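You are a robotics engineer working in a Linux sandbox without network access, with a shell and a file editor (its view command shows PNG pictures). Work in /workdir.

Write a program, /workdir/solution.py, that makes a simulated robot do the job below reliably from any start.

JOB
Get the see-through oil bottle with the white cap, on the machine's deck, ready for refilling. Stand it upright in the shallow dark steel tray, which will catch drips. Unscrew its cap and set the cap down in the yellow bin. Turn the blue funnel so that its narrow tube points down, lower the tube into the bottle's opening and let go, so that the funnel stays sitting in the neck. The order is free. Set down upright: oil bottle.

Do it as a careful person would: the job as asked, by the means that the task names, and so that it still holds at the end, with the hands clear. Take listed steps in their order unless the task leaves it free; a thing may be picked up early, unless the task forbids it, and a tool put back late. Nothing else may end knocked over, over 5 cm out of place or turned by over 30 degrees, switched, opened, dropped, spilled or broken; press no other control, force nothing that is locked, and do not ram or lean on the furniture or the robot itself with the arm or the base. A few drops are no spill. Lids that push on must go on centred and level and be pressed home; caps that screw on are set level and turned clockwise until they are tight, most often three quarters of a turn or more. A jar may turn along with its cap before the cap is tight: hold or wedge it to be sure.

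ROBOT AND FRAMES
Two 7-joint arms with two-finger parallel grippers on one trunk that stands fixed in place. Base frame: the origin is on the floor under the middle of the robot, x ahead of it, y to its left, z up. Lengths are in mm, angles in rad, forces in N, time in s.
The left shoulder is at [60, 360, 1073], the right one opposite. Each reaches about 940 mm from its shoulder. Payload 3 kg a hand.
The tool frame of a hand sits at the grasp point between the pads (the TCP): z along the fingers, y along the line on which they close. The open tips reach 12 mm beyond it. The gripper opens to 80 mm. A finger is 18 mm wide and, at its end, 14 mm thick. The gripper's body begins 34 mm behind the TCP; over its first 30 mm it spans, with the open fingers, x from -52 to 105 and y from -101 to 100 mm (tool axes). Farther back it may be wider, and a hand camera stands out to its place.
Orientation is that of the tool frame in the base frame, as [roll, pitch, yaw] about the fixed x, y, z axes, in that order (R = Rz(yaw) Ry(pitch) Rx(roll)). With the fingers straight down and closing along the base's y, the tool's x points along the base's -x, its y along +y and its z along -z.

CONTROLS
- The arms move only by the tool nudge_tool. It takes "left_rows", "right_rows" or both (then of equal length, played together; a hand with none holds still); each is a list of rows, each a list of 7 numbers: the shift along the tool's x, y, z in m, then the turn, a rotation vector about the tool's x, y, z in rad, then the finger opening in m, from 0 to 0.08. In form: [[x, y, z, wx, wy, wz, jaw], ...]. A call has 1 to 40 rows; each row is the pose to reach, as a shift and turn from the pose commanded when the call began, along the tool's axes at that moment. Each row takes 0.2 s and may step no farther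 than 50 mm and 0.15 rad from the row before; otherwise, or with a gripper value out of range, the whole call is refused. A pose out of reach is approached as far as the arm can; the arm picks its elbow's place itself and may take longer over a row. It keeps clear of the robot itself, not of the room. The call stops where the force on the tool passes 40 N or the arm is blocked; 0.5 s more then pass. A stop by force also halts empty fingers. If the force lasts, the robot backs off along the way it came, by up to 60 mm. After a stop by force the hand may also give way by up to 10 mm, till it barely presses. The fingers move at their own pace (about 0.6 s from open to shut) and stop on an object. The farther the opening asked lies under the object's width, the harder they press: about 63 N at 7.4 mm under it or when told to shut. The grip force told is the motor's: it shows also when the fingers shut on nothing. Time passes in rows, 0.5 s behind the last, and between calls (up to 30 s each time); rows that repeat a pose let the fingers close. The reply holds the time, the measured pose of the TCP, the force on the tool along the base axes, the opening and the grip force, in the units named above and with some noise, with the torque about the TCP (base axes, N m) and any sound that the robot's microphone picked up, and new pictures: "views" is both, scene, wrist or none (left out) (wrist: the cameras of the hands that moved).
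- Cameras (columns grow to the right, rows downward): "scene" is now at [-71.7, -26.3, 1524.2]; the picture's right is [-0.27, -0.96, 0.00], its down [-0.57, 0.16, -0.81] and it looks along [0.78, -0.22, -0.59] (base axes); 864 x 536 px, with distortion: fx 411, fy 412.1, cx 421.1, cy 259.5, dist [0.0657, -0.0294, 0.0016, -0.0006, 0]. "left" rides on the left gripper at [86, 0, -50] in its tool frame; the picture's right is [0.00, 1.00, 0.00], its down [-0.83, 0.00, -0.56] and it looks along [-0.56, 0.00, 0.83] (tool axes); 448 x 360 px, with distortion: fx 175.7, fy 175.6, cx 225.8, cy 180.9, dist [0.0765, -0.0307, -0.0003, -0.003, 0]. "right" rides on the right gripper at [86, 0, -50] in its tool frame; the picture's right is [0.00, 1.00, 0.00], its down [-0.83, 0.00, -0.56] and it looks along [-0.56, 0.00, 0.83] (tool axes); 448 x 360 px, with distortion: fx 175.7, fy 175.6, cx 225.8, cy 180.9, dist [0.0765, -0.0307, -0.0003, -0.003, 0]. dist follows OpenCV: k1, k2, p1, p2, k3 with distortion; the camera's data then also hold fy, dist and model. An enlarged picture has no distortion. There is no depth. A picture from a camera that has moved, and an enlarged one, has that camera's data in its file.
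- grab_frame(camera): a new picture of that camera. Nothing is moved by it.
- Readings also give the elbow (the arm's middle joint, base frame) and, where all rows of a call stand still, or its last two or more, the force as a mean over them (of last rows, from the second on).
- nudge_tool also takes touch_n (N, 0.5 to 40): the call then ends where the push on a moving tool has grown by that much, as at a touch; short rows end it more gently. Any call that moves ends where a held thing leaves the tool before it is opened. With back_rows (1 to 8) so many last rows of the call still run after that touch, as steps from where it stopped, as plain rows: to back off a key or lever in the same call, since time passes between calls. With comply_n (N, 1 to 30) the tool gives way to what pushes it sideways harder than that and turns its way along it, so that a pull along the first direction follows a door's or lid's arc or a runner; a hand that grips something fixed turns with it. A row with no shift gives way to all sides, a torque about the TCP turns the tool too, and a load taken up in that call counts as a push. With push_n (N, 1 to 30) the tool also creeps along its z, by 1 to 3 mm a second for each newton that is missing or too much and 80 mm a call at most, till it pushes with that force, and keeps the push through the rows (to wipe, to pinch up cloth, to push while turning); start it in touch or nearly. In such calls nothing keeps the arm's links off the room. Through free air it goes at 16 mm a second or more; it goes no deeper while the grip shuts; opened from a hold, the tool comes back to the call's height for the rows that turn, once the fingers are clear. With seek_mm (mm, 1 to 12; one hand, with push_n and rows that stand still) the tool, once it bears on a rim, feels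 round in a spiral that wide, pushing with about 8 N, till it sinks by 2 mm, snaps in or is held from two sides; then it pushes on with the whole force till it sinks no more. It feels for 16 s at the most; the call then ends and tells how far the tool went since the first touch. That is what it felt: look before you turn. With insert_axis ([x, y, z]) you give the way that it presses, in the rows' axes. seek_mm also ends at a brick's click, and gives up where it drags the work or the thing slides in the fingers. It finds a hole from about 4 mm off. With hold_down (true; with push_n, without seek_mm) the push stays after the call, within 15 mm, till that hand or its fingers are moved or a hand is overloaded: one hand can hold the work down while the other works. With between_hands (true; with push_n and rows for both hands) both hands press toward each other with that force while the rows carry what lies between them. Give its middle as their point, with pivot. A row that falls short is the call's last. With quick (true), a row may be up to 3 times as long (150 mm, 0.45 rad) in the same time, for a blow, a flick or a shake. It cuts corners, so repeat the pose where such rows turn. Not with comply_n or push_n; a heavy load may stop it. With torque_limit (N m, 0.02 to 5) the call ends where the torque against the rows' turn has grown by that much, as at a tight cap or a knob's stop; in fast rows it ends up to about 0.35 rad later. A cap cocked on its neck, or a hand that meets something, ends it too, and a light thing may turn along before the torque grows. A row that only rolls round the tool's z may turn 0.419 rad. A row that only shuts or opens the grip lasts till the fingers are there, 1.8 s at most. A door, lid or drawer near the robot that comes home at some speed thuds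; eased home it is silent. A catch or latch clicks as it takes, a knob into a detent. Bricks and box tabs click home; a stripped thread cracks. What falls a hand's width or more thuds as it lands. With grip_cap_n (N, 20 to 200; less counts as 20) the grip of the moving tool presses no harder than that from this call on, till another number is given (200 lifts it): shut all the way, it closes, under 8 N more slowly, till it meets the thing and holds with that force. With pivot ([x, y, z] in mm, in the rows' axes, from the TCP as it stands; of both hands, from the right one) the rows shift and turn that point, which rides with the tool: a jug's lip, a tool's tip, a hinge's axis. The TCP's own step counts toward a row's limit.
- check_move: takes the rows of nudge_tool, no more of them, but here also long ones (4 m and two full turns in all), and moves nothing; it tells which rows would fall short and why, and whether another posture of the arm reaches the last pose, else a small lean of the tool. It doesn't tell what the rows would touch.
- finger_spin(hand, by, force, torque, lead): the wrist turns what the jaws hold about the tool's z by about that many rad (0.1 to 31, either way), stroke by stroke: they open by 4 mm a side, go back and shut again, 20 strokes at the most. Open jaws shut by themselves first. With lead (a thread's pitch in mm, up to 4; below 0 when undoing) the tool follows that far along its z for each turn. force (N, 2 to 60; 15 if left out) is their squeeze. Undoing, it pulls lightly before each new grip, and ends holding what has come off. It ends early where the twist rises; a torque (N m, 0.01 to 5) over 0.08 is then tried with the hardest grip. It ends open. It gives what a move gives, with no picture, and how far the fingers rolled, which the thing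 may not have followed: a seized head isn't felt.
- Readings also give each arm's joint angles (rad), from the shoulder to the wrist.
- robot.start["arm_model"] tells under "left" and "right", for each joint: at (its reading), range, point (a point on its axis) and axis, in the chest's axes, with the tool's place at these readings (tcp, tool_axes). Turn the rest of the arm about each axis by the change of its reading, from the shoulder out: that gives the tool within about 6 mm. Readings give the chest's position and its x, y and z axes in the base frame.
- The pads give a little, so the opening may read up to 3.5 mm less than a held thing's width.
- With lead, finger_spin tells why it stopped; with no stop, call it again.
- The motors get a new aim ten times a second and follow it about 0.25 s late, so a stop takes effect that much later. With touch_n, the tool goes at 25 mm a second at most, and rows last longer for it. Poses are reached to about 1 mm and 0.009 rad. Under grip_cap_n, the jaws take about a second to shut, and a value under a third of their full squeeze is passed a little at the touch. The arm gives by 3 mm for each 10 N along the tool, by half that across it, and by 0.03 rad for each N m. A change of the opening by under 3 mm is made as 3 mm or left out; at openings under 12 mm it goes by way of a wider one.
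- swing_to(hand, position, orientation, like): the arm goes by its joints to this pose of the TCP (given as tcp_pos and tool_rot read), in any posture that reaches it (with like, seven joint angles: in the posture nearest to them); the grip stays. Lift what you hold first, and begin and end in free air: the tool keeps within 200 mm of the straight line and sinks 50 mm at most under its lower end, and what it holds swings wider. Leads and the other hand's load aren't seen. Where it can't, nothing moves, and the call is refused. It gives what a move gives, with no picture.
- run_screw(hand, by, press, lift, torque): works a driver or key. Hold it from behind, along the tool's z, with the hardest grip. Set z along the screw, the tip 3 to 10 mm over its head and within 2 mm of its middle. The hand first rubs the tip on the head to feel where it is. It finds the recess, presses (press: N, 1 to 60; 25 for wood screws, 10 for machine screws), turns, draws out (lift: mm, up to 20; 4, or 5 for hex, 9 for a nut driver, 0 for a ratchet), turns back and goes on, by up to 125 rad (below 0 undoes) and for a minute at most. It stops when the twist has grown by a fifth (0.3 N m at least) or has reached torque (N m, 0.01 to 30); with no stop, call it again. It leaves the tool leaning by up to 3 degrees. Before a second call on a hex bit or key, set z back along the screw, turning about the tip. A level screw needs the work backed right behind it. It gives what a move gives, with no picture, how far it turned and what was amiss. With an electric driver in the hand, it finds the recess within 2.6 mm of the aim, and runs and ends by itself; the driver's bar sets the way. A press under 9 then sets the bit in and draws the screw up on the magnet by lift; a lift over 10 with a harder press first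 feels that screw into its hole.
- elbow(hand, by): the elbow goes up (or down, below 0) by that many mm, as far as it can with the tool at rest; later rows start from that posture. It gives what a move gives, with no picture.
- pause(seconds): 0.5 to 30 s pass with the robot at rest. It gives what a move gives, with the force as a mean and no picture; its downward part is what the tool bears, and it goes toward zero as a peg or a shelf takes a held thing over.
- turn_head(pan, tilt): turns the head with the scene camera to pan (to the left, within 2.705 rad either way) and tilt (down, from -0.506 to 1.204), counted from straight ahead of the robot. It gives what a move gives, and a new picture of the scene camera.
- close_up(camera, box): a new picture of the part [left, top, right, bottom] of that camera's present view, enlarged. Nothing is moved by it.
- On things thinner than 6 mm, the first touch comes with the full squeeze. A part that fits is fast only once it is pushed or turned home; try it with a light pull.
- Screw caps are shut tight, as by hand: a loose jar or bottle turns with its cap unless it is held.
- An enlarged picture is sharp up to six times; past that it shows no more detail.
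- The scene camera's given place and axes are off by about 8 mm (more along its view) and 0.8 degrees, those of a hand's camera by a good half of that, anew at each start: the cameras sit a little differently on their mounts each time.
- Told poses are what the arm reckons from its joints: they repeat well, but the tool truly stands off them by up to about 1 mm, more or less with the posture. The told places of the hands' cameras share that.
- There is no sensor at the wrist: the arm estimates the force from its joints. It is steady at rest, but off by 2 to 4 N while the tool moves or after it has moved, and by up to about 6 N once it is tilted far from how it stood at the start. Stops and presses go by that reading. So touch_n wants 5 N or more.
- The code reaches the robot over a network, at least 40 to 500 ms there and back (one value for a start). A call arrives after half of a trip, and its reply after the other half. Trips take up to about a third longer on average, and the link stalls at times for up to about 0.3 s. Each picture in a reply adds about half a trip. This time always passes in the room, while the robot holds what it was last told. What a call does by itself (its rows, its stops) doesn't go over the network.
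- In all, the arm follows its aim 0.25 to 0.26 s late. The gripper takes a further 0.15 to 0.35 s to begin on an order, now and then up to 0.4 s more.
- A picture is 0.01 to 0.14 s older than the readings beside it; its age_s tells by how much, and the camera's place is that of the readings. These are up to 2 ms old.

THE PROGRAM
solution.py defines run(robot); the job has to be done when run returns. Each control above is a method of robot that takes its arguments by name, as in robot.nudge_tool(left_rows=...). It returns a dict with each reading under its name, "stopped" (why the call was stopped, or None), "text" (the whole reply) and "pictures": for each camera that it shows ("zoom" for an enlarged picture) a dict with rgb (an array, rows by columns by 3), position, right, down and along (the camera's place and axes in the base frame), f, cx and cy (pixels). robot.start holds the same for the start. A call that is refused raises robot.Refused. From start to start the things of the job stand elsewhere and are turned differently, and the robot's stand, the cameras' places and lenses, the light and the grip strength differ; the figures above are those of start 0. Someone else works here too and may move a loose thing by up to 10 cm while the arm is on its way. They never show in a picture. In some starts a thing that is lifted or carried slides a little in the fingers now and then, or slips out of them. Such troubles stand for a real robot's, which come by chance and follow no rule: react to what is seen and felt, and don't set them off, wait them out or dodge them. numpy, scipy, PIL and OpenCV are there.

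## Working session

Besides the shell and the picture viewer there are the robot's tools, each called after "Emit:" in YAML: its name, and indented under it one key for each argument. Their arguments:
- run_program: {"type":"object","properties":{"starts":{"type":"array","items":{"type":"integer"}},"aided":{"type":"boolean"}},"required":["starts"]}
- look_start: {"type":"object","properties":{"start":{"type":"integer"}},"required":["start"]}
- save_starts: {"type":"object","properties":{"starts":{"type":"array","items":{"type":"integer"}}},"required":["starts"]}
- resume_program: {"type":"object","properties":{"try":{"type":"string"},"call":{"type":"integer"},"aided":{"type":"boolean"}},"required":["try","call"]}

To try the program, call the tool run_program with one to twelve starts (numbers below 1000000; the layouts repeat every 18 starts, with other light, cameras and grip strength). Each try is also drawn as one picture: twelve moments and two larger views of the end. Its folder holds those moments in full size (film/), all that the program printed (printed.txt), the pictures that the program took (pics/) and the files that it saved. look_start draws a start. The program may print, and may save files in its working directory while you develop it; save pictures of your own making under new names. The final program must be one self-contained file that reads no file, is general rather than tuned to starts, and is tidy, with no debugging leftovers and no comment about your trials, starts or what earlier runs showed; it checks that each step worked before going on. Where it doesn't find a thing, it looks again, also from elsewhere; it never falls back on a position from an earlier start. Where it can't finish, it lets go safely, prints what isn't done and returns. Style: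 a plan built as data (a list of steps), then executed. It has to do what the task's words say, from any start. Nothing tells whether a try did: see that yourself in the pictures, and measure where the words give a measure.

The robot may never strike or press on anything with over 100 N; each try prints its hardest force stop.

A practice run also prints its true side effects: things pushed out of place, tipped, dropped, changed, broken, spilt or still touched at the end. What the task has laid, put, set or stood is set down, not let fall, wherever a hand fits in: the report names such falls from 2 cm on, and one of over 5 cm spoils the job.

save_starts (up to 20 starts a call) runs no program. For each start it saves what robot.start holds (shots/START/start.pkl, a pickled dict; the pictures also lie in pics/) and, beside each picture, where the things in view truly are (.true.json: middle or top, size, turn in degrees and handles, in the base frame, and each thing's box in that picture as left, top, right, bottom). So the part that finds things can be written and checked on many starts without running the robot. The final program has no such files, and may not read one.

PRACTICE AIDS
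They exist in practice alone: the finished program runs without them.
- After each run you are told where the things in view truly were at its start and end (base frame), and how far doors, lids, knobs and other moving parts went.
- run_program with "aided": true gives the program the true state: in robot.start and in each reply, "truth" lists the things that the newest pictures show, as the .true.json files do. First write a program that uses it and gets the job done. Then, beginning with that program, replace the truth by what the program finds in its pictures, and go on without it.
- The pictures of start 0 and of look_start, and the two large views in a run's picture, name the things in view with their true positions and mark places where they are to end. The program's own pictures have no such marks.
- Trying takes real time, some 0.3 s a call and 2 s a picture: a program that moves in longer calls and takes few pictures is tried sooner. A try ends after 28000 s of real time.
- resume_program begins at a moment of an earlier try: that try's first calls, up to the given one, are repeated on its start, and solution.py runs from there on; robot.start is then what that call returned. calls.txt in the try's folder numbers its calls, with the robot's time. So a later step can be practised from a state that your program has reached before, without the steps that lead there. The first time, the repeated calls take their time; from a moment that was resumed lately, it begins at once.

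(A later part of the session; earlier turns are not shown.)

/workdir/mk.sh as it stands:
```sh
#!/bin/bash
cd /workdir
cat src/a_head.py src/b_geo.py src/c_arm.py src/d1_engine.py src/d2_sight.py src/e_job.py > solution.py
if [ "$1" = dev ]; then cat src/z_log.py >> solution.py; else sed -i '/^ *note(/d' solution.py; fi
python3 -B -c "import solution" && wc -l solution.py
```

```bash
cd /workdir && cat src/e_job.py
```

```text
# ---------------------------------------------------------------- grasps
# Each generator yields grasps, the handiest first, with the poses that the hand must reach from there.

def handiest(arm, grasps, count):
    handy = Pose([0, 0, 0], pointing(arm.heading_to(grasps[0].p), 45))
    return sorted(grasps, key=lambda grasp: handy.angle(grasp) + max(0.0, grasp.z[2]))[:count]


def across(thing, height, spin, pitch, roll=180):
    """A grasp across the axis of a round thing."""
    return thing @ Pose([0, 0, height], pointing(spin, pitch, roll)).backed(2)


def axis_grasps(arm, thing, height):
    pitches = (45, 30) if upright(thing) else (45, 30, 15, 0, -15)
    angles = product(range(0, 360, 15), pitches, (180,) if upright(thing) else (180, 0))
    return handiest(arm, [across(thing, height, *angle) for angle in angles], 20 if upright(thing) else 120)


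def top_grasps(arm, bottle):
    for grasp in axis_grasps(arm, bottle, TOP_GRIP):
        onward = [arm.lifted(grasp, 1130)]
        if not upright(bottle):
            onward.append(standing_tool(arm, grasp.inverse() @ bottle, bottle.p * [0.9, 0.9, 0] + (DECK + 55) * UP))
        yield grasp, onward


def body_grasps(arm, bottle):
    for heading in (-70, -60, -80, -50, -90):
        yield Pose(bottle([0, 0, 92]), pointing(heading, 3, 0)).backed(8), []


def cap_grasps(arm, cap):
    headings = range(0, 360, 15) if upright(cap) else heading_of(cap.z) + np.arange(0, 360, 90)
    middle = cap.p + 8 * upright(cap) * UP
    grasps = [Pose(middle, pointing(*angle)) for angle in product(headings, (90, 75, 65, 50, 40), (180, 0))]
    for grasp in handiest(arm, grasps, 150):
        yield grasp, [arm.lifted(grasp, 1000)]


def tube_grasps(arm, funnel):
    for grasp in axis_grasps(arm, funnel, 100 if upright(funnel) else 90):
        yield grasp, [arm.lifted(grasp, 1100)]


def rim_grasps(arm, funnel):
    """Grasps with the fingers astride the cone's wall, away from the tab."""
    grasps = []
    for around, flip in product(range(60, 301, 15), (-1, 1)):
        out = funnel.R @ yawed(around)[:, 0]
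        inward = funnel.z * math.cos(CONE) - out * math.sin(CONE)
        grasps.append(Pose(funnel.p + 56 * out + 12 * inward, axes(inward, flip * np.cross(funnel.z, out))))
    for grasp in sorted(grasps, key=lambda pose: pose.z @ [-0.3, 0.8, 0.5])[:20]:
        seated = seated_tool(grasp.inverse() @ funnel, arm.things["bottle"])
        yield grasp, [seated.raised(90), seated]


def standing_tool(arm, inhand, spot):
    """The tool's pose with the bottle that it holds standing at a spot."""
    return Pose(spot, yawed(arm.heading_to(spot) - heading_of(inhand.R[2]))) @ inhand.inverse()


def seated_tool(inhand, bottle):
    """The left tool's pose with the funnel that it holds sitting in the bottle's neck."""
    funnel = in_neck(bottle)
    return Pose(funnel.p, yawed(-45 - heading_of(funnel.R @ inhand.R[2])) @ funnel.R) @ inhand.inverse()


def standoff(grasp):
    return grasp.backed(75).raised(20 * max(0.0, -grasp.z[2]))


# A way to take a thing: the grasps, the opening on the way in, and the widths that show a good hold.
Grip = namedtuple("Grip", "thing grasps jaw widths")
BOTTLE_BY_TOP = Grip("bottle", top_grasps, 56, (24, 37))
BOTTLE_BY_BODY = Grip("bottle", body_grasps, 80, (64, 76))
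LOOSE_CAP = Grip("cap", cap_grasps, 52, (10, 37))
FUNNEL_BY_TUBE = Grip("funnel", tube_grasps, 44, (10, 21))
FUNNEL_BY_RIM = Grip("funnel", rim_grasps, 36, (EMPTY_WIDTH, 8))


# ---------------------------------------------------------------- the job

# Where the hands go to look over the deck: the side, the tool's place, its heading and its pitch.
VIEWS = [("right", (690, -400, 1250), 0, 86), ("right", (690, -130, 1250), 0, 86), ("left", (690, 170, 1250), 0, 86),
         ("right", (800, -480, 1180), -20, 90), ("right", (790, -230, 1180), 20, 90), ("left", (790, 60, 1200), -20, 90),
         ("right", (620, -330, 1180), 0, 70), ("left", (620, 300, 1180), -30, 70)]

# Strokes that turn the cap, for near and far bottles: the pitch, and the first and last heading from straight ahead.
STROKES = [(45, -18, 36), (45, -21, 27), (38, -15, 21), (30, -9, 15), (20, -6, 18)]


class Job:
    """The steps of the job and the checks that go with them."""

    def __init__(self, robot):
        self.link = Link(robot)
        self.things = {}
        self.left, self.right = (Arm(self.link, side, self.things) for side in ("left", "right"))
        self.left.other, self.right.other = self.right, self.left
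        self.arms = self.right, self.left
        self.sight = Sight(self.link, self.things)
        self.uncalibrated = list(self.arms)
        self.tight = self.capped = True
        self.in_vain = []       # tool poses that were tried without success

    def holder(self, name):
        return next((arm for arm in self.arms if arm.load == name), None)

    def rests(self, name):
        return self.sight.knows(name) and not self.holder(name)

    def inside(self, name, box, margin):
        return self.rests(name) and outside_box(box, self.things[box].inverse()(self.things[name].p)) < -margin

    def untried(self, pose):
        return all(pose.distance(other) > 20 or pose.angle(other) > 0.2 for other in self.in_vain)

    def park(self, arm):
        """Take a hand out of the way; a load stays over the deck."""
        side = -400 * arm.chain.inward
        if arm.load:
            arm.try_go(Pose([self.things["machine"].p[0] - 250, side, 1230], arm.pose.R))
        else:
            arm.go(Pose([560, side, 1250], pointing(0, 80)))

    # ------------------------------------------------------------ looking

    def view(self, *arms):
        return [self.sight.picture(arm) for arm in arms]

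    def survey(self, *names):
        """Find those of the things that are not known, from more and more places."""
        missing, pictures = [name for name in names if not self.sight.knows(name)], []
        for count, (side, place, heading, pitch) in enumerate(VIEWS, 1):
            arm = getattr(self, side)
            if missing and arm.load in (None, "cap") and arm.try_go(Pose(place, pointing(heading, pitch))):
                pictures += self.view(arm)
                if "machine" in missing and self.sight.find(pictures[-1:], "machine"):
                    missing.remove("machine")
                if count >= 3 and "machine" not in missing:
                    missing = [name for name in missing if not self.sight.find(pictures[-3:], name)]
        if missing:
            raise Trouble("cannot find the " + " or the ".join(missing))

    def look(self, arm, name):
        """Bring a thing's pose up to date with a hand's camera; tell how far it was off."""
        before, holder = self.things[name], self.holder(name)
        if holder:
            seen = self.sight.track(self.view(*{arm, holder}), name, holder.pose)
            holder.hold(name)
        else:
            seen = self.sight.check(self.view(arm), name)
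        if not seen:
            raise Trouble(f"the {name} is not to be seen")
        after = self.things[name]
        return before.distance(after) + 150 * abs(np.cross(before.x, after.x)[2]) * (name in BOXES)

    def watch(self, arm, point, views):
        """Aim a hand's camera at a point, from the first distance, slope, heading and roll that it can."""
        for distance, slope, heading, roll in views:
            camera = Pose(point, pointing(heading, slope, roll) @ yawed(90)).backed(distance)
            path = arm.route(camera @ arm.mount.inverse())
            if path:
                arm.play(path)
                return True
        return False

    def calibrate(self):
        """Hold the fingers in front of the plain housing, to learn how the cameras sit."""
        self.park(self.left)
        self.survey("machine")
        places = {self.right: [(0, 0), (100, 0), (200, -15)], self.left: [(300, -30), (270, -25), (330, -35)]}
        for arm in list(self.uncalibrated):
            for aside, heading in places[arm]:
                R, camera = pointing(heading, 45), self.things["machine"]([-320, aside, 310])
                tool = Pose(np.minimum(camera, [670, np.inf, np.inf]) - R @ arm.mount.p, R)
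                if arm.try_go(tool) and self.sight.calibrate(arm):
                    self.uncalibrated.remove(arm)
                    break
            self.park(arm)
        self.sight.doubted.add("machine")

    def calibrated(self):
        return not self.uncalibrated

    # ------------------------------------------------------------ taking and leaving

    def choose(self, arm, grip):
        """The first grasp that the hand can get to and go on from, roomy ones before tight ones."""
        options = [option for option in grip.grasps(arm, self.things[grip.thing]) if self.untried(option[0])]
        ways_in = [through([standoff(grasp), grasp.backed(40), grasp], 15) for grasp, _ in options]
        rooms = [arm.clearance(way_in, jaw=grip.jaw, ignore=[grip.thing]) for way_in in ways_in]
        for least, slack in ((8, 0.3), (1, 0.1)):
            for (grasp, onward), room in zip(options, rooms):
                if room > least and arm.route(standoff(grasp), [grasp, *onward], gap=least + 5, slack=slack):
                    return grasp, onward
        return None

    def reach(self, arm, grip):
        """Bring the open fingers round a thing, looking on the way in case it has been moved."""
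        def as_seen(grasp):
            self.look(arm, grip.thing)
            grasps = [pose for pose, _ in grip.grasps(arm, self.things[grip.thing])]
            return min(grasps, key=lambda pose: grasp.distance(pose) + 200 * grasp.angle(pose))

        arm.jaw = grip.jaw
        for _ in range(4):
            choice = self.choose(arm, grip)
            if not choice:
                raise Trouble(f"the {arm.side} hand has no room to grip the {grip.thing}")
            planned, onward = choice
            self.in_vain.append(planned)
            arm.go(standoff(planned), [planned, *onward])
            grasp = as_seen(planned)
            if grasp.distance(planned) < 15 and grasp.angle(planned) < 0.2:
                arm.move(grasp.backed(40), step=12, touch=12)
                arm.feel(grasp, step=5, touch=9)
                if arm.pose.distance(as_seen(grasp)) < 6:
                    return
                arm.move(grasp.backed(40), standoff(grasp), step=10)
        raise Trouble(f"the {arm.side} hand cannot get to the {grip.thing}")

    def take(self, arm, grip):
        self.reach(arm, grip)
        if not grip.widths[0] < arm.grip(0) < grip.widths[1]:
            raise Trouble(f"the {arm.side} hand has missed the {grip.thing}")
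        self.in_vain.pop()

    def lift(self, arm, grip):
        self.take(arm, grip)
        arm.hold(grip.thing)
        arm.lift()

    def pick_up(self, grip):
        """Get a thing into the right hand. If only the left can reach it, that one brings it nearer."""
        if self.right.load != grip.thing:
            if not self.choose(self.right, grip):
                self.park(self.right)
                self.lift(self.left, grip)
                self.put_down(self.left)
                self.park(self.left)
            self.lift(self.right, grip)

    def put_down(self, arm):
        """Set a hand's load down on a free part of the deck, in a way in which it can rest."""
        name, outline = arm.load, arm.inhand(skin(arm.load))
        others = [(other, pose) for other, pose in self.things.items() if other not in ("machine", name)]
        spots = np.array(list(product(self.things["machine"].p[0] - [250, 190], range(-450, 51, 50), [DECK])))
        room = np.min([gaps(other, pose, spots).clip(max=120) for other, pose in others], axis=0)
        taken = sum(outside_box(box, pose.inverse()(spots)) < 0 for box, pose in others if box in BOXES)
        turns = list(product((0, -30, 30, -60, 60), (45, 30, 60, 75, 90, 15, 0), (180, 0, 135, 225, 90, 270)))
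        for spot in spots[np.argsort(0.1 * abs(spots[:, 1] + 100) - room + 200 * taken)[:5]]:
            for aside, pitch, roll in turns:
                R = pointing(arm.heading_to(spot) + aside, pitch, roll)
                tilt = math.degrees(math.acos(np.clip(R[2] @ arm.inhand.z, -1, 1)))
                points = outline @ R.T
                goal = Pose(spot - [*points.mean(0)[:2], points[:, 2].min()], R)
                if (any(low <= tilt <= high for low, high in RESTING_TILTS[name])
                        and arm.clearance([goal.raised(3)], jaw=arm.width + 14) > 2
                        and arm.try_go(goal.raised(50), [goal])):
                    arm.set_down(goal, 12)
                    arm.release(arm.width + 14)
                    arm.move(standoff(arm.pose), step=10)
                    self.sight.doubted.add(name)
                    return self.survey(name)
        raise Trouble(f"there is no place to put the {name} down")

    # ------------------------------------------------------------ the bottle

    def work_spot(self):
        """Where in the tray both hands can work on the bottle, clear of the funnel."""
        tray = self.things["tray"]
        spots = tray(list(product(np.linspace(-45, 45, 7), np.linspace(-95, 95, 13), [BOX_FLOOR])))
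        reach = np.linalg.norm((spots - self.right.chain.shoulder)[:, :2], axis=1)
        crowd = gaps("funnel", self.things["funnel"], spots) if "funnel" in self.things else np.inf
        cost = np.linalg.norm(spots - tray.p, axis=1) + 5 * np.maximum(0, reach - 840) + 2 * np.maximum(0, 90 - crowd)
        return spots[cost.argmin()]

    def stand_bottle(self):
        arm = self.right
        self.park(self.left)
        self.pick_up(BOTTLE_BY_TOP)
        for _ in range(4):
            goal = standing_tool(arm, arm.inhand, self.work_spot())
            arm.go(goal.raised(55), [goal], step=25)
            self.look(arm, "bottle")
            if self.look(self.left, "tray") < 12 and self.things["bottle"].z[2] > 0.995:
                break
        goal = standing_tool(arm, arm.inhand, self.work_spot())
        arm.move(goal.raised(55), step=15)
        arm.set_down(goal, 8)
        arm.release(46)
        self.look(arm, "bottle")
        arm.move(arm.pose.backed(40), step=10)

    def bottle_stands(self):
        """Whether it stands in the tray and, while the cap is tight, where both hands can work on it."""
        return (self.inside("bottle", "tray", 30) and upright(self.things["bottle"])
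                and not (self.tight and np.linalg.norm(self.things["bottle"].p - self.work_spot()) > 45))

    def cap_stroke(self):
        """Poses that swing the right hand anticlockwise round the cap, as far as it can."""
        arm, bottle = self.right, Pose(self.things["bottle"].p)
        for pitch, first, last in STROKES:
            headings = arm.heading_to(bottle.p) + np.arange(first, last + 1, 6)
            stroke = [across(bottle, TOP_GRIP, heading, pitch) for heading in headings]
            if (arm.clearance(stroke, jaw=46, ignore=["bottle"]) > -4
                    and arm.chain.follow(arm.joints, through([arm.pose, *stroke, stroke[-1].raised(22)]))):
                return stroke
        raise Trouble("the right hand has no room to turn the cap")

    def unscrew_cap(self):
        """The left hand holds the bottle. After each stroke the right one tries whether the cap lifts."""
        left, right = self.left, self.right
        if right.pose.distance(self.things["bottle"].raised(TOP_GRIP)) > 50 or right.pose.z[2] > -0.4:
            self.reach(right, BOTTLE_BY_TOP)
            right.move(right.pose.backed(40), step=10)
        self.take(left, BOTTLE_BY_BODY)
        self.look(right, "bottle")
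        stroke = self.cap_stroke()
        right.jaw = 46
        right.move(stroke[0].backed(40), stroke[0], step=10)
        for _ in range(120 // (len(stroke) - 1)):
            if not 28 < right.grip(0) < 37:
                raise Trouble("the right hand has missed the cap")
            self.tight = False
            right.play(stroke[1:] + stroke[-1:], firm=True)
            apart = right.pose.p[2] - left.pose.p[2]
            right.play([stroke[-1].raised(7)] * 3, firm=True)
            if right.pose.p[2] - left.pose.p[2] - apart > 4.5:
                break
            right.play(stroke[-1:], firm=True)
            right.grip(46)
            right.move(*stroke[::-1])
        else:
            raise Trouble("the cap does not come off")
        self.capped = False
        self.sight.looks["bottle"] = OPEN_BOTTLE
        self.things["cap"] = self.things["bottle"].raised(CAP_HEIGHT + 9)
        right.hold("cap")
        right.move(stroke[-1].raised(22), step=5, firm=True)
        right.move(right.lifted(right.pose, 1130))
        left.grip(80)
        left.move(standoff(left.pose), step=10)
        self.look(left, "bottle")
        self.park(left)

    def cap_off(self):
        return not self.capped

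    # ------------------------------------------------------------ the cap

    def bin_poses(self):
        """Tool poses in the bin's frame that bring the cap near its floor, the lowest first."""
        arm, box = self.right, self.things["bin"]
        points = np.vstack([hand_points(40), hand_points(50)[len(GRIPPER_BODY):], arm.inhand(rings(CAP))])
        places = np.array(list(product(range(-72, 73, 6), range(-54, 55, 6), [0])), np.float32)
        face = self.things["machine"].p[0] + HOUSING_X
        ahead, found = arm.heading_to(box.p), []
        for aside, lean, dip in product(range(-105, 106, 15), range(-20, 51, 10), range(-30, 31, 10)):
            R = pointing(ahead + aside, 90 - lean) @ turn([math.radians(dip), 0, 0])
            near = places[arm.chain.spans(box(places + [0, 0, 130]), R)
                          & (box(places)[:, 0] + (points @ R[0]).max() < face - 10)]
            if len(near):
                R = box.R.T @ R
                local = (points @ R.T).astype(np.float32)
                local = local[local[:, 2] < 90]
                over_wall = abs(outside_box("bin", near[:, None] + local) + 3) < 8
                heights = (np.where(over_wall, BOXES["bin"][2] + 3, BOX_FLOOR + 3) - local[:, 2]).max(1)
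                best = (heights + 0.01 * np.linalg.norm(near, axis=1)).argmin()
                pose = Pose(near[best] + heights[best] * UP, R)
                found.append((pose(arm.inhand.p)[2] + 0.02 * abs(aside), pose))
        return [pose for _, pose in sorted(found, key=lambda entry: entry[0])]

    def go_over_bin(self):
        """Take the cap over the bin; give the poses, in the bin's frame, just above it and down in it."""
        arm, box = self.right, self.things["bin"]
        for low in self.bin_poses()[:80]:
            high = low.raised(115 - low(hand_points(40))[:, 2].min())
            way_in = [box @ high, box @ low]
            entry = arm.lifted(way_in[0], way_in[0].p[2] + 30)
            if self.untried(way_in[1]) and arm.clearance(way_in, ignore=["bin"]) > 6 and arm.route(entry, way_in, slack=0.1):
                self.in_vain.append(way_in[1])
                arm.go(entry, way_in)
                return high, low
        raise Trouble("the right hand cannot reach into the bin")

    def look_in_bin(self):
        """Tell whether the cap is to be seen from above the bin."""
        rolls = (180, 150, 210, 120, 240, 90, 270, 60, 300)
        for distance in (140, 200):
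            views = product([distance], (90, 80, 70), (0, -45, 45), rolls)
            if self.watch(self.right, self.things["bin"].raised(100).p, views):
                pictures = self.view(self.right)
                if self.sight.check(pictures, "bin") and self.sight.find_in(pictures, "cap", "bin"):
                    return True
        return False

    def bin_cap(self):
        arm = self.right
        if not self.sight.knows("cap") and self.look_in_bin():
            return
        self.survey("cap")
        self.pick_up(LOOSE_CAP)
        for _ in range(4):
            high, low = self.go_over_bin()
            box = self.things["bin"]
            if self.look(arm, "bin") < 8 and abs(heading_of(box.R.T @ self.things["bin"].x)) < 90:
                break
        else:
            raise Trouble("the bin is not where it seemed to be")
        entry, high, low = arm.pose, self.things["bin"] @ high, self.things["bin"] @ low
        arm.move(high)
        arm.set_down(low, 15, beyond=0)
        arm.release(arm.width + 14)
        arm.move(high, entry, step=15)
        self.sight.doubted.add("cap")
        self.look_in_bin()

    def cap_in_bin(self):
        return self.inside("cap", "bin", 10)

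    # ------------------------------------------------------------ the funnel

    def offers(self):
        """Poses of the right hand that turn the funnel's mouth up and toward the left hand."""
        x = min(self.things["machine"].p[0] - 200, 780)
        wanted = Pose([0, 0, 0], pointing(60, 15, 0))
        for mouth, heading in (((x, -130, 1150), -120), ((x - 50, -150, 1200), -135), ((x - 50, -60, 1230), -120),
                               ((x, -200, 1130), -105)):
            tools = [Pose(mouth, pointing(heading, 30, spin)) @ self.right.inhand.inverse() for spin in range(0, 360, 15)]
            yield from sorted(tools, key=wanted.angle)[:14]

    def turn_funnel(self):
        """Take the funnel by its tube, turn it over and pass it to the left hand."""
        left, right = self.left, self.right
        if not right.load and not upright(self.things["funnel"]) and self.choose(left, FUNNEL_BY_RIM):
            return self.lift(left, FUNNEL_BY_RIM)
        self.pick_up(FUNNEL_BY_TUBE)
        offer = next((pose for pose in self.offers() if self.untried(pose) and right.try_go(pose)), None)
        if not offer:
            raise Trouble("the right hand cannot turn the funnel")
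        self.in_vain.append(offer)
        self.look(right, "funnel")
        self.take(left, FUNNEL_BY_RIM)
        self.in_vain.clear()
        left.hold("funnel")
        right.release(44)
        right.move(right.pose.backed(70))

    def funnel_turned(self):
        return self.left.load == "funnel" or self.funnel_sits()

    def seat_funnel(self):
        """Line the tube up with the neck under both cameras, lower it by feel and let go."""
        left, right = self.left, self.right
        self.look(left, "funnel")
        seated = seated_tool(left.inhand, self.things["bottle"])
        if left.clearance([seated.raised(90)]) < 15:
            self.park(right)
        left.go(seated.raised(90), [seated])
        neck = self.things["bottle"].raised(NECK_HEIGHT).p
        self.watch(right, neck, product((260, 330), (30, 40), (60, 75, 45, 30), (0, 180)))
        for _ in range(5):
            pictures = self.view(left, right)
            if not (self.sight.check(pictures, "bottle") and self.sight.track(pictures, "funnel", left.pose)):
                raise Trouble("the bottle and the funnel are not both to be seen")
            left.hold("funnel")
            seated = seated_tool(left.inhand, self.things["bottle"])
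            if left.pose.distance(seated.raised(75)) < 2.5 and left.pose.angle(seated) < 0.03:
                break
            left.move(seated.raised(75), step=15)
        left.set_down(seated, 10)
        pads = left.pose
        left.release(24)
        left.move(pads.backed(70), step=10)
        if not self.sight.track(self.view(left, right), "funnel", pads):
            self.sight.doubted.add("funnel")

    def funnel_sits(self):
        if not (self.rests("funnel") and "bottle" in self.things):
            return False
        funnel, neck = self.things["funnel"], self.things["bottle"].raised(NECK_HEIGHT)
        return funnel.z[2] < -0.9 and np.linalg.norm(funnel([0, 0, FUNNEL_SEAT]) - neck.p) < 12

    # ------------------------------------------------------------ hands off

    def free_hands(self, keep=()):
        for arm in self.arms:
            if arm.load and arm.load not in keep:
                self.put_down(arm)

    def step_back(self):
        """Draw the hands back. Those that carry nothing open first."""
        for arm in self.arms:
            if not arm.load:
                arm.grip(min(80, max(24, arm.width + 14)))
                if arm.clearance([arm.pose]) < 25:
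                    arm.move(arm.pose.backed(40), standoff(arm.pose), step=10)
        for arm in self.arms:
            self.park(arm)

    def hands_clear(self):
        return all(not arm.load and arm.clearance([arm.pose]) > 100 for arm in self.arms)


# ---------------------------------------------------------------- the plan

# A step's aim, what to do, the check that it is done, the things to be known, those that may be in hand,
# and the check that has to hold before.
Step = namedtuple("Step", "aim do done needs holds after", defaults=((), (), None))
PLAN = [
    Step("calibrate the hand cameras", Job.calibrate, Job.calibrated),
    Step("stand the bottle in the tray", Job.stand_bottle, Job.bottle_stands,
         ("machine", "tray", "bin", "bottle", "funnel"), ("bottle",)),
    Step("unscrew the cap", Job.unscrew_cap, Job.cap_off, ("bottle",), (), Job.bottle_stands),
    Step("set the cap down in the bin", Job.bin_cap, Job.cap_in_bin, ("bin",), ("cap",), Job.cap_off),
    Step("turn the funnel over", Job.turn_funnel, Job.funnel_turned, ("bottle", "funnel"), ("funnel",), Job.cap_off),
    Step("seat the funnel in the neck", Job.seat_funnel, Job.funnel_sits, ("bottle",), ("funnel",), Job.funnel_turned),
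    Step("clear the hands", Job.step_back, Job.hands_clear),
]
ATTEMPTS = 5


def attempt(job, step):
    """Try a step once; after trouble, draw back so that the next try starts afresh."""
    try:
        note("== " + step.aim)
        job.survey(*step.needs)
        if not step.done(job):
            job.free_hands(keep=step.holds)
            step.do(job)
    except Trouble as trouble:
        print(f"While trying to {step.aim}: {trouble}.")
        note("TROUBLE", trouble)
        with suppress(Trouble):
            job.step_back()


def run(robot):
    """Work on the first step that is due and not done, till none is left or its attempts are used up."""
    job, attempts = Job(robot), Counter()
    while True:
        due = [step for step in PLAN if attempts[step] < ATTEMPTS and not step.done(job)
               and (step.after is None or step.after(job))]
        if not due:
            break
        attempts[due[0]] += 1
        attempt(job, due[0])
    undone = [step.aim for step in PLAN if not step.done(job)]
    print("Not done: " + "; ".join(undone) + "." if undone else "Done.")
```

```bash
cd /workdir && ./mk.sh dev && cat dev/sm.sh dev/st.py dev/vw.py dev/tl.py dev/sub.py; ls runs
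```

```text
1408 solution.py
#!/bin/bash
# summary of odd things in logs
for d in "$@"; do echo "#### $d"; grep -E "BAD| NO |TROUBLE|cal |stopped|sound|thud|slid|q0\.[0-6]" $d/log.txt | cut -c1-${W:-150} | head -${N:-25}; done
"""load a state dump into a Job with a fake robot"""
import pickle, sys, numpy as np
sys.path.insert(0,'/workdir')
import solution as S
from solution import *
class Fake:
    class Refused(Exception): pass
    def __init__(s,start): s.start=start
def job_from(path):
    d=pickle.load(open(path,'rb'))
    import os
    d0=pickle.load(open(os.path.join(os.path.dirname(path),'s000.pkl'),'rb'))
    job=S.Job(Fake(d0['readings']))
    job.link.readings.update(d['readings'])
    job.things.update({k:Pose(*v) for k,v in d['things'].items()})
    job.capped=d['capped']
    for a in (job.left,job.right):
        e=d['arms'][a.side]; a.mount=Pose(*e['mount']); a.load=e['load']; a.inhand=e['inhand'] and Pose(*e['inhand']); a.jaw=e['jaw']; a.aim=a.pose
    job.uncalibrated=[]
    return job
import glob, os, cv2
exec(open('/workdir/dev/off.py').read().split("def true_pose")[1].split("def hand_blinds")[0].join(["def true_pose",""]))
NAMES={'bottle':'lube oil bottle','cap':'lube oil bottle cap','funnel':'funnel','tray':'purge tray','bin':'yellow regrind bin'}
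def pic_of(run,n):
    """picture of call n with the run's calibrated mount"""
    f=glob.glob(f'/workdir/runs/{run}/v{n:03d}_*.pkl')[0]; d=pickle.load(open(f,'rb')); h='left' if '_left' in os.path.basename(f) else 'right'; l=d['last']
    st=pickle.load(open(sorted(glob.glob(f'/workdir/runs/{run}/s[0-9]*.pkl'))[-1],'rb'))
    tool=Pose(l[h+'_tcp_pos'],Rotation.from_euler('xyz',l[h+'_tool_rot']).as_matrix())
    p=Picture(d['pic'],tool@Pose(*st['arms'][h]['mount']),[tool(b) for b in (*fingers(l[h+'_gripper_width'],1.5),PALM+[3,0,1])])
    p.T={t['name']:t for t in l.get('truth',[])}; p.f_=f; p.tool=tool
    return p
def truth(p,name): return true_pose(name,{'T':p.T,'f':p.f_})
import sys,pickle,cv2,numpy as np,os
out,cols,*fs=sys.argv[1:]; cols=int(cols); ims=[]
for f in fs:
    im=pickle.load(open(f,'rb'))['pic']['rgb'][:,:,::-1].copy()
    im=cv2.resize(im,(448,360)) if im.shape[:2]!=(360,448) else im
    cv2.putText(im,os.path.basename(os.path.dirname(f))[:3]+' '+os.path.basename(f)[:-4],(3,12),0,0.42,(0,255,0),1); ims.append(im)
while len(ims)%cols: ims.append(ims[0]*0)
cv2.imwrite(out,np.vstack([np.hstack(ims[k:k+cols]) for k in range(0,len(ims),cols)]))
import sys,glob,pickle,os
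run,name=sys.argv[1:3]
for f in sorted(glob.glob(f'/workdir/runs/{run}/v*.pkl')):
    d=pickle.load(open(f,'rb'))
    for t in d['last'].get('truth') or []:
        if name in t['name'] and 'tilt' in t: print(os.path.basename(f)[:-4],t['centre'],t['yaw'],end='; ')
def sub(p,a,b):
    p='/workdir/src/'+p
    s=open(p).read(); assert s.count(a)==1,(p,a,s.count(a)); open(p,'w').write(s.replace(a,b))
002_start0
003_start0
004_start0
005_start0
006_start0
007_start0
008_start0
009_start0
010_start8
011_start8
012_start8
013_start8
014_start0
014_start1
014_start2
014_start3
014_start4
014_start5
015_start1
015_start8
016_start1
016_start8
017_start1
017_start13
017_start14
017_start15
017_start5
017_start8
018_start100
018_start101
018_start102
018_start103
018_start104
018_start105
018_start106
018_start107
018_start108
018_start13
018_start14
018_start15
```

Emit:
run_program:
  starts: [106,108,2]
  aided: true

```text
start 106: the program ran to its end; ended at 287 s after 127 calls; force stops 0; side effects: none; picture: runs/019_start106/film.png
truly, at the start (base frame, mm): lube oil bottle middle [925.0, -218.0, 959.0], turned 97.0 degrees; purge tray middle [808.0, 179.0, 880.0], turned -86.0 degrees; yellow regrind bin middle [837.0, -448.0, 910.0], turned 54.0 degrees; funnel middle [778.0, -155.0, 922.0], turned 89.0 degrees; oil bottle top [925.0, -218.0, 864.0], turned 97.0 degrees; lube oil bottle cap middle [925.0, -218.0, 1053.0], turned 97.0 degrees
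truly, at the end (base frame, mm): lube oil bottle middle [730.0, 143.0, 963.0], turned 133.0 degrees; purge tray middle [808.0, 179.0, 880.0], turned -86.0 degrees; yellow regrind bin middle [837.0, -448.0, 910.0], turned 54.0 degrees; funnel middle [737.0, 135.0, 1070.0], turned -48.0 degrees; oil bottle top [730.0, 143.0, 868.0], turned 133.0 degrees; work gloves middle [768.0, 498.0, 873.0], turned -85.0 degrees
truly, parts that move: injection unit slides from 0 (shut) to 240 (open) mm: 0 at the start, 0 to 0 on the way, 0 at the end
Done.

start 108: the program ran to its end; ended at 294 s after 145 calls; force stops 0; side effects: none; picture: runs/019_start108/film.png
truly, at the start (base frame, mm): lube oil bottle middle [868.0, -199.0, 959.0], turned -148.0 degrees; purge tray middle [890.0, 150.0, 880.0], turned 0.0 degrees; yellow regrind bin middle [863.0, -490.0, 910.0], turned -123.0 degrees; funnel middle [860.0, -70.0, 922.0], turned -90.0 degrees; oil bottle top [868.0, -199.0, 864.0], turned -148.0 degrees; lube oil bottle cap middle [868.0, -199.0, 1053.0], turned -148.0 degrees
truly, at the end (base frame, mm): lube oil bottle middle [846.0, 101.0, 963.0], turned -132.0 degrees; purge tray middle [890.0, 150.0, 880.0], turned 0.0 degrees; yellow regrind bin middle [863.0, -490.0, 910.0], turned -123.0 degrees; funnel middle [836.0, 99.0, 1070.0], turned -168.0 degrees; oil bottle top [846.0, 101.0, 868.0], turned -132.0 degrees
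truly, parts that move: injection unit slides from 0 (shut) to 240 (open) mm: 0 at the start, 0 to 0 on the way, 0 at the end
Done.

start 2: the program ran to its end; ended at 556 s after 188 calls; force stops 0; side effects: funnel on the floor; funnel was dropped, not set down; picture: runs/019_start2/film.png
truly, at the start (base frame, mm): lube oil bottle middle [939.0, -290.0, 959.0], turned -178.0 degrees; purge tray middle [822.0, 140.0, 880.0], turned 83.0 degrees; yellow regrind bin middle [835.0, -487.0, 910.0], turned -174.0 degrees; funnel middle [762.0, -88.0, 922.0], turned -30.0 degrees; oil bottle top [939.0, -290.0, 864.0], turned -178.0 degrees
truly, at the end (base frame, mm): lube oil bottle middle [754.0, 116.0, 963.0], turned -144.0 degrees; purge tray middle [822.0, 140.0, 880.0], turned 83.0 degrees; yellow regrind bin middle [835.0, -487.0, 910.0], turned -174.0 degrees; funnel middle [426.0, 475.0, 25.0], turned 135.0 degrees; oil bottle top [754.0, 116.0, 868.0], turned -144.0 degrees
truly, parts that move: injection unit slides from 0 (shut) to 240 (open) mm: 0 at the start, 0 to 0 on the way, 0 at the end
While trying to turn the funnel over: cannot find the funnel.
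While trying to turn the funnel over: cannot find the funnel.
While trying to turn the funnel over: cannot find the funnel.
While trying to turn the funnel over: cannot find the funnel.
Not done: turn the funnel over; seat the funnel in the neck.
```

```bash
cd /workdir && N=40 dev/sm.sh runs/019_*; grep -n "" runs/019_start2/log.txt | sed -n '/turn the funnel/,$p' | cut -c1-260 | head -70
```

```text
#### runs/019_start106
   cal 0.94 [ 0.3  2.9 12.7]
   cal 0.97 [-2.3  3.9 -2.2]
33 r t97.7 n16 [728.4 141.4 1064.0] F[1.6 0.2 -3.5] w32.4/68.0 q[0.5 0.65 0.18 1.46 -0.25 0.27 0.14] >> stopped in row 16 (right hand): the force on t
35 r t99.8 n3 [728.5 141.7 1063.8] F[1.0 -0.1 -3.5] w32.4/68.1 q[0.5 0.65 0.17 1.46 -0.25 0.27 0.14] >> stopped in row 3 (right hand): the force on th
117 l t269.8 n21 [695.2 180.8 1120.0] F[0.7 0.5 3.1] w4.3/67.6 q[0.25 0.09 -0.0 2.0 0.59 0.58 0.62] >> stopped in row 21 (left hand): the force on the
119 l t272.0 n4 [695.1 181.0 1120.3] F[-0.3 0.0 3.3] w4.3/67.8 q[0.25 0.09 -0.0 2.0 0.59 0.58 0.62] >> stopped in row 4 (left hand): the force on the 
#### runs/019_start108
   3 see machine x1 ok q0.69/0.36 n5 [1050.8 -340.3  860. ] tilt 0.0 yaw 0 
   cal 0.86 [-3.8 -1.9  3.8]
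   cal 0.93 [3.1 2.6 4.1]
33 r t92.1 n16 [851.3 101.2 1063.8] F[2.1 -0.7 -0.5] w32.7/67.8 q[0.49 1.08 0.09 0.7 -0.11 0.61 0.01] >> stopped in row 16 (right hand): the force on 
35 r t94.0 n3 [850.7 101.2 1063.8] F[1.7 0.4 -0.5] w32.7/67.5 q[0.49 1.07 0.09 0.71 -0.11 0.6 0.01] >> stopped in row 3 (right hand): the force on the
135 l t278.2 n21 [809.2 138.1 1121.6] F[-0.4 0.9 -0.3] w4.6/67.9 q[0.53 0.5 -0.36 1.45 0.67 0.78 0.71] >> stopped in row 21 (left hand): the force on 
137 l t280.2 n4 [809.2 138.6 1121.8] F[1.1 1.5 -0.7] w4.6/67.9 q[0.52 0.5 -0.35 1.45 0.67 0.79 0.71] >> stopped in row 3 (left hand): the force on the
#### runs/019_start2
   cal 0.94 [-2.6 -2.3 -5.7]
   cal 0.92 [-5.8  1.9  7.1]
33 r t98.0 n16 [752.4 115.4 1063.9] F[-0.7 0.6 -0.7] w32.2/61.7 q[0.45 0.67 0.18 1.43 -0.26 0.28 0.18] >> stopped in row 16 (right hand): the force on
35 r t100.4 n3 [752.0 115.3 1063.8] F[-1.3 0.3 -0.6] w32.2/61.4 q[0.45 0.67 0.18 1.44 -0.26 0.27 0.18] >> stopped in row 3 (right hand): the force on 
126 l t309.2 n21 [716.9 153.0 1122.3] F[-2.4 0.2 1.2] w5.0/61.4 q[0.3 0.17 -0.02 1.89 0.51 0.61 0.7] >> stopped in row 20 (left hand): the force on th
128 l t311.5 n4 [716.7 153.1 1122.0] F[-0.3 -1.2 0.6] w5.0/60.4 q[0.3 0.18 -0.03 1.88 0.5 0.62 0.72] >> stopped in row 3 (left hand): the force on the
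130 l t315.8 n8 [689.3 180.9 1180.1] F[-0.2 -2.7 -1.6] w23.8/0.1 q[0.28 0.03 -0.05 1.92 0.45 0.73 0.74] >> heard: thud
   132 see funnel x2 NO q0.15/0.00 n5 [ 751.9  112.3 1139.4] tilt 158.6 yaw 70 err [ 272.9 -380.1 1038.4] dtilt 39.6
   138 see funnel x3 NO q0.23/0.23 n31 [ 897.3 -511.4  864. ] tilt 0.0 yaw 0 err [ 481.3 -986.4  901.5] dtilt -113.0
   140 see funnel x3 NO q0.23/0.20 n31 [753.7 295.9 914.6] tilt 113.6 yaw 24 err [ 279.5 -201.7  855.4] dtilt 0.6
   142 see funnel x3 NO q0.33/0.28 n31 [ 860.8 -490.8  910. ] tilt 116.3 yaw -24 err [ 387.6 -945.   848.3] dtilt 3.3
TROUBLE cannot find the funnel
   152 see funnel x3 NO q0.21/0.21 n31 [ 899.8 -443.6  913.6] tilt 113.8 yaw 108 err [ 489.1 -969.5  854.2] dtilt 0.8
   154 see funnel x3 NO q0.25/0.22 n31 [ 895.8 -564.7  913.8] tilt 115.0 yaw -108 err [ 485.7 -989.7  853.3] dtilt 2.0
   156 see funnel x3 NO q0.28/0.28 n31 [ 858.  -508.6  864. ] tilt 0.0 yaw 0 err [ 442.  -983.6  901.5] dtilt -113.0
TROUBLE cannot find the funnel
   166 see funnel x3 NO q0.23/0.21 n31 [1079.6 -566.8  914.8] tilt 112.6 yaw 120 err [  682.7 -1087.1   856.5] dtilt -0.4
   168 see funnel x3 NO q0.21/0.20 n31 [ 940.4 -350.7  910.3] tilt 116.6 yaw 28 err [ 470.  -851.6  848.4] dtilt 3.6
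   170 see funnel x3 NO q0.36/0.29 n31 [ 863.5 -510.1  864. ] tilt 0.0 yaw 0 err [ 447.5 -985.1  901.5] dtilt -113.0
TROUBLE cannot find the funnel
   180 see funnel x3 NO q0.26/0.22 n31 [1068.1 -599.   917.6] tilt 113.1 yaw 130 err [  676.8 -1114.8   858.9] dtilt 0.1
   182 see funnel x3 NO q0.23/0.19 n31 [ 902.9 -571.5  913.3] tilt 113.6 yaw -107 err [ 492.  -995.4  854.1] dtilt 0.6
   184 see funnel x3 NO q0.33/0.28 n31 [ 859.4 -490.3  909.6] tilt 117.1 yaw -23 err [ 386.5 -945.1  847.3] dtilt 4.1
TROUBLE cannot find the funnel
151:== turn the funnel over
152:97 r t253.1 n16 [704.2 -98.1 1026.5] F[-1.5 -0.1 1.5] w43.4/0.1 q[0.35 0.32 -0.07 2.03 -0.97 0.01 1.0]
153:   98 see funnel x1 ok q1.06/0.00 n1 [754.5 -84.7 860.1] tilt 0.0 yaw -30 err [ 1.2 -1.7  0.6] dtilt 0.0
154:99 r t256.2 n4 [725.4 -92.2 989.0] F[-1.7 0.6 1.5] w43.4/0.0 q[0.38 0.44 -0.11 1.94 -0.99 -0.02 1.03]
155:100 r t258.5 n8 [752.8 -84.0 961.9] F[-1.4 0.5 1.8] w43.4/0.1 q[0.39 0.56 -0.13 1.82 -0.98 -0.05 1.04]
156:   101 see funnel x1 ok q1.03/0.00 n1 [753.2 -82.7 860.4] tilt 0.0 yaw -30 err [-0.1  0.3  0.9] dtilt 0.0
157:102 r t261.1 n4 [752.8 -84.2 962.3] F[-1.1 -0.1 1.8] w16.0/61.2 q[0.39 0.56 -0.13 1.82 -0.98 -0.05 1.04]
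158:103 r t262.2 n2 [753.1 -84.7 972.8] F[-1.1 0.2 -0.5] w16.0/61.0 q[0.36 0.54 -0.09 1.83 -0.96 -0.03 1.0]
159:      * funnel [762.0, -89.0, 933.0] -30.0 0
160:104 r t264.7 n5 [753.0 -84.4 1017.4] F[-0.9 0.6 -0.5] w16.0/61.1 q[0.23 0.46 0.08 1.85 -0.85 0.06 0.85]
161:      * funnel [762.0, -89.0, 978.0] -30.0 0
162:105 r t270.3 n24 [735.2 -205.7 1100.4] F[0.4 1.2 0.8] w16.0/61.0 q[-1.13 1.13 1.52 2.07 0.18 0.16 1.73]
163:      * funnel [748.0, -169.0, 1113.0] 124.0 120
164:   106 see funnel x1 ok q0.88/0.00 n1 [ 778.9 -128.2 1150.7] tilt 119.6 yaw 124 err [-0.6  0.3  0.7] dtilt -0.4
165:107 l t275.3 n17 [718.1 -56.0 1206.7] F[1.9 -3.6 -1.4] w36.1/0.1 q[0.33 0.42 0.15 1.42 0.97 0.87 1.61]
166:   109 see funnel x2 ok q0.88/0.00 n1 [ 778.8 -127.8 1150.9] tilt 119.6 yaw 123 err [-0.6  0.7  0.8] dtilt -0.4
167:110 l t278.4 n4 [724.2 -82.3 1178.3] F[1.8 -2.3 0.7] w36.1/0.1 q[0.39 0.49 0.13 1.38 1.02 0.82 1.54]
168:111 l t280.9 n9 [730.2 -117.1 1156.6] F[1.2 -1.8 -2.2] w36.1/0.0 q[0.43 0.59 0.13 1.29 1.0 0.78 1.58]
169:   113 see funnel x2 ok q0.83/0.00 n1 [ 779.2 -127.8 1150.6] tilt 119.7 yaw 126 err [-0.7  0.8  0.7] dtilt -0.3
170:114 l t283.9 n4 [729.3 -117.3 1156.8] F[-1.1 -1.2 -1.7] w5.0/61.1 q[0.43 0.59 0.13 1.29 1.0 0.79 1.58]
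171:115 r t285.8 n4 [735.0 -206.0 1100.1] F[-0.1 -0.3 2.3] w44.0/0.0 q[-1.13 1.13 1.53 2.07 0.18 0.15 1.73]
172:116 r t287.9 n3 [701.1 -264.1 1118.6] F[-0.2 1.2 1.4] w44.0/0.2 q[-1.34 1.11 1.61 2.18 0.19 0.24 1.72]
173:cpu 3.3
174:== seat the funnel in the neck
175:   117 see funnel x1 ok q0.89/0.00 n1 [ 782.8 -127.1 1150.1] tilt 119.5 yaw 127 err [-0.3  0.8  0.4] dtilt -0.5
176:118 l t291.1 n10 [715.0 152.8 1209.4] F[0.6 -0.5 -0.6] w5.0/60.8 q[0.3 0.12 -0.05 1.75 0.41 0.8 0.82]
177:      * funnel [754.0, 126.0, 1157.0] 75.0 180
178:119 r t297.9 n24 [691.2 -37.3 1175.2] F[-1.0 0.1 1.3] w44.0/0.2 q[-0.7 0.8 1.5 1.66 -0.68 0.9 0.23]
179:120 r t300.1 n4 [688.9 -0.3 1184.9] F[-0.6 0.3 0.3] w44.0/0.0 q[-0.51 0.83 1.47 1.46 -0.76 1.13 -0.16]
180:   122 see bottle x2 ok q0.91/0.36 n11 [753.6 116.5 864.1] tilt 0.1 yaw 33 err [0.6 0.4 0.1] dtilt 0.1
181:   122 see funnel x2 ok q0.86/0.00 n1 [ 752.4  116.1 1220.9] tilt 179.8 yaw 78 err [-0.4 -0.2  1.4] dtilt -0.2
182:123 l t302.6 n2 [716.7 152.8 1193.6] F[-1.2 -1.6 -1.4] w5.0/60.8 q[0.3 0.13 -0.05 1.77 0.43 0.76 0.8]
183:      * funnel [756.0, 126.0, 1142.0] 75.0 180
184:   125 see bottle x2 ok q0.85/0.33 n11 [753.6 116.5 864.1] tilt 0.1 yaw 33 err [0.6 0.4 0.1] dtilt 0.1
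185:   125 see funnel x2 ok q0.89/0.00 n1 [ 753.3  116.7 1205.4] tilt 179.8 yaw 80 err [-0.7  0.4  0.9] dtilt -0.2
186:126 l t309.2 n21 [716.9 153.0 1122.3] F[-2.4 0.2 1.2] w5.0/61.4 q[0.3 0.17 -0.02 1.89 0.51 0.61 0.7] >> stopped in row 20 (left hand): the force on the tool changed by as much as was asked; the commanded pose now lies on the row's line, as far along as the
187:      * funnel [757.0, 126.0, 1071.0] 75.0 179
188:127 l t310.1 n1 [716.9 152.9 1123.7] F[-1.0 -1.3 -0.1] w5.0/60.8 q[0.3 0.17 -0.02 1.89 0.51 0.61 0.71]
189:128 l t311.5 n4 [716.7 153.1 1122.0] F[-0.3 -1.2 0.6] w5.0/60.4 q[0.3 0.18 -0.03 1.88 0.5 0.62 0.72] >> stopped in row 3 (left hand): the force on the tool changed by as much as was asked; the commanded pose now lies on the row's line, as far along as the 
190:129 l t313.5 n4 [716.7 153.1 1122.0] F[-0.3 -1.3 -0.3] w23.8/0.0 q[0.3 0.18 -0.03 1.88 0.5 0.62 0.72]
191:      * funnel [755.0, 127.0, 1072.0] 75.0 173
192:130 l t315.8 n8 [689.3 180.9 1180.1] F[-0.2 -2.7 -1.6] w23.8/0.1 q[0.28 0.03 -0.05 1.92 0.45 0.73 0.74] >> heard: thud
193:      * funnel [559.0, 353.0, 779.0] 10.0 37
194:      * funnel [454.0, 481.0, 55.0] 51.0 104
195:      * funnel [462.0, 491.0, 40.0] 152.0 119
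196:   132 see funnel x2 NO q0.15/0.00 n5 [ 751.9  112.3 1139.4] tilt 158.6 yaw 70 err [ 272.9 -380.1 1038.4] dtilt 39.6
197:cpu 3.3
198:== turn the funnel over
199:133 r t320.6 n12 [689.5 -399.0 1250.2] F[-0.4 -0.5 -0.1] w44.0/0.0 q[-1.06 0.57 1.44 1.34 -0.59 1.62 0.26]
200:      * funnel [426.0, 475.0, 25.0] 135.0 113
201:135 r t323.4 n8 [690.1 -130.4 1250.1] F[0.7 -0.5 0.6] w44.0/0.0 q[-0.35 0.65 1.23 1.06 -0.66 1.73 0.64]
202:137 l t326.5 n9 [689.5 170.4 1250.7] F[-0.1 0.5 0.0] w23.8/0.0 q[0.31 0.32 -0.01 1.19 -0.01 1.57 0.3]
203:   138 see funnel x3 NO q0.23/0.23 n31 [ 897.3 -511.4  864. ] tilt 0.0 yaw 0 err [ 481.3 -986.4  901.5] dtilt -113.0
204:139 r t342.3 n7 [620.8 -330.0 1180.7] F[-1.0 0.2 0.9] w44.0/0.0 q[-1.67 0.64 1.99 2.06 -0.78 1.1 0.57]
205:   140 see funnel x3 NO q0.23/0.20 n31 [753.7 295.9 914.6] tilt 113.6 yaw 24 err [ 279.5 -201.7  855.4] dtilt 0.6
206:141 l t357.2 n5 [620.6 300.5 1179.6] F[-0.3 -1.5 0.0] w23.8/0.0 q[0.18 -0.18 -0.1 2.09 0.16 0.92 -0.53]
207:   142 see funnel x3 NO q0.33/0.28 n31 [ 860.8 -490.8  910. ] tilt 116.3 yaw -24 err [ 387.6 -945.   848.3] dtilt 3.3
208:TROUBLE cannot find the funnel
209:143 r t371.7 n4 [620.8 -330.0 1180.5] F[-0.8 0.7 0.0] w58.0/0.0 q[-1.67 0.64 1.99 2.06 -0.78 1.1 0.57]
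210:144 l t373.4 n4 [620.1 300.2 1179.9] F[0.7 -1.3 0.6] w37.8/0.0 q[0.18 -0.18 -0.1 2.09 0.16 0.92 -0.52]
211:145 r t375.0 n4 [559.5 -400.0 1249.6] F[-0.3 0.0 0.3] w58.0/0.1 q[-1.82 0.74 2.16 1.94 -0.67 1.49 0.42]
212:146 l t376.8 n5 [559.3 399.8 1249.9] F[-0.5 -1.4 -0.2] w37.8/0.1 q[0.04 -0.3 -0.11 1.98 -0.02 1.28 -0.06]
213:cpu 38.7
214:== turn the funnel over
215:147 r t379.1 n4 [688.9 -401.8 1249.7] F[-0.8 0.5 0.5] w58.0/0.0 q[-1.06 0.58 1.44 1.32 -0.6 1.64 0.27]
216:149 r t382.5 n8 [691.6 -130.1 1250.3] F[-0.4 0.0 0.6] w58.0/0.1 q[-0.36 0.66 1.24 1.06 -0.68 1.72 0.64]
217:151 l t386.1 n8 [690.3 170.1 1249.2] F[-2.2 0.1 -2.1] w37.8/0.0 q[0.22 0.32 0.1 1.19 -0.05 1.56 0.32]
218:   152 see funnel x3 NO q0.21/0.21 n31 [ 899.8 -443.6  913.6] tilt 113.8 yaw 108 err [ 489.1 -969.5  854.2] dtilt 0.8
219:153 r t401.2 n7 [619.7 -330.3 1179.9] F[-1.2 1.3 0.2] w58.0/0.1 q[-1.66 0.68 1.99 2.07 -0.81 1.12 0.59]
220:   154 see funnel x3 NO q0.25/0.22 n31 [ 895.8 -564.7  913.8] tilt 115.0 yaw -108 err [ 485.7 -989.7  853.3] dtilt 2.0
```

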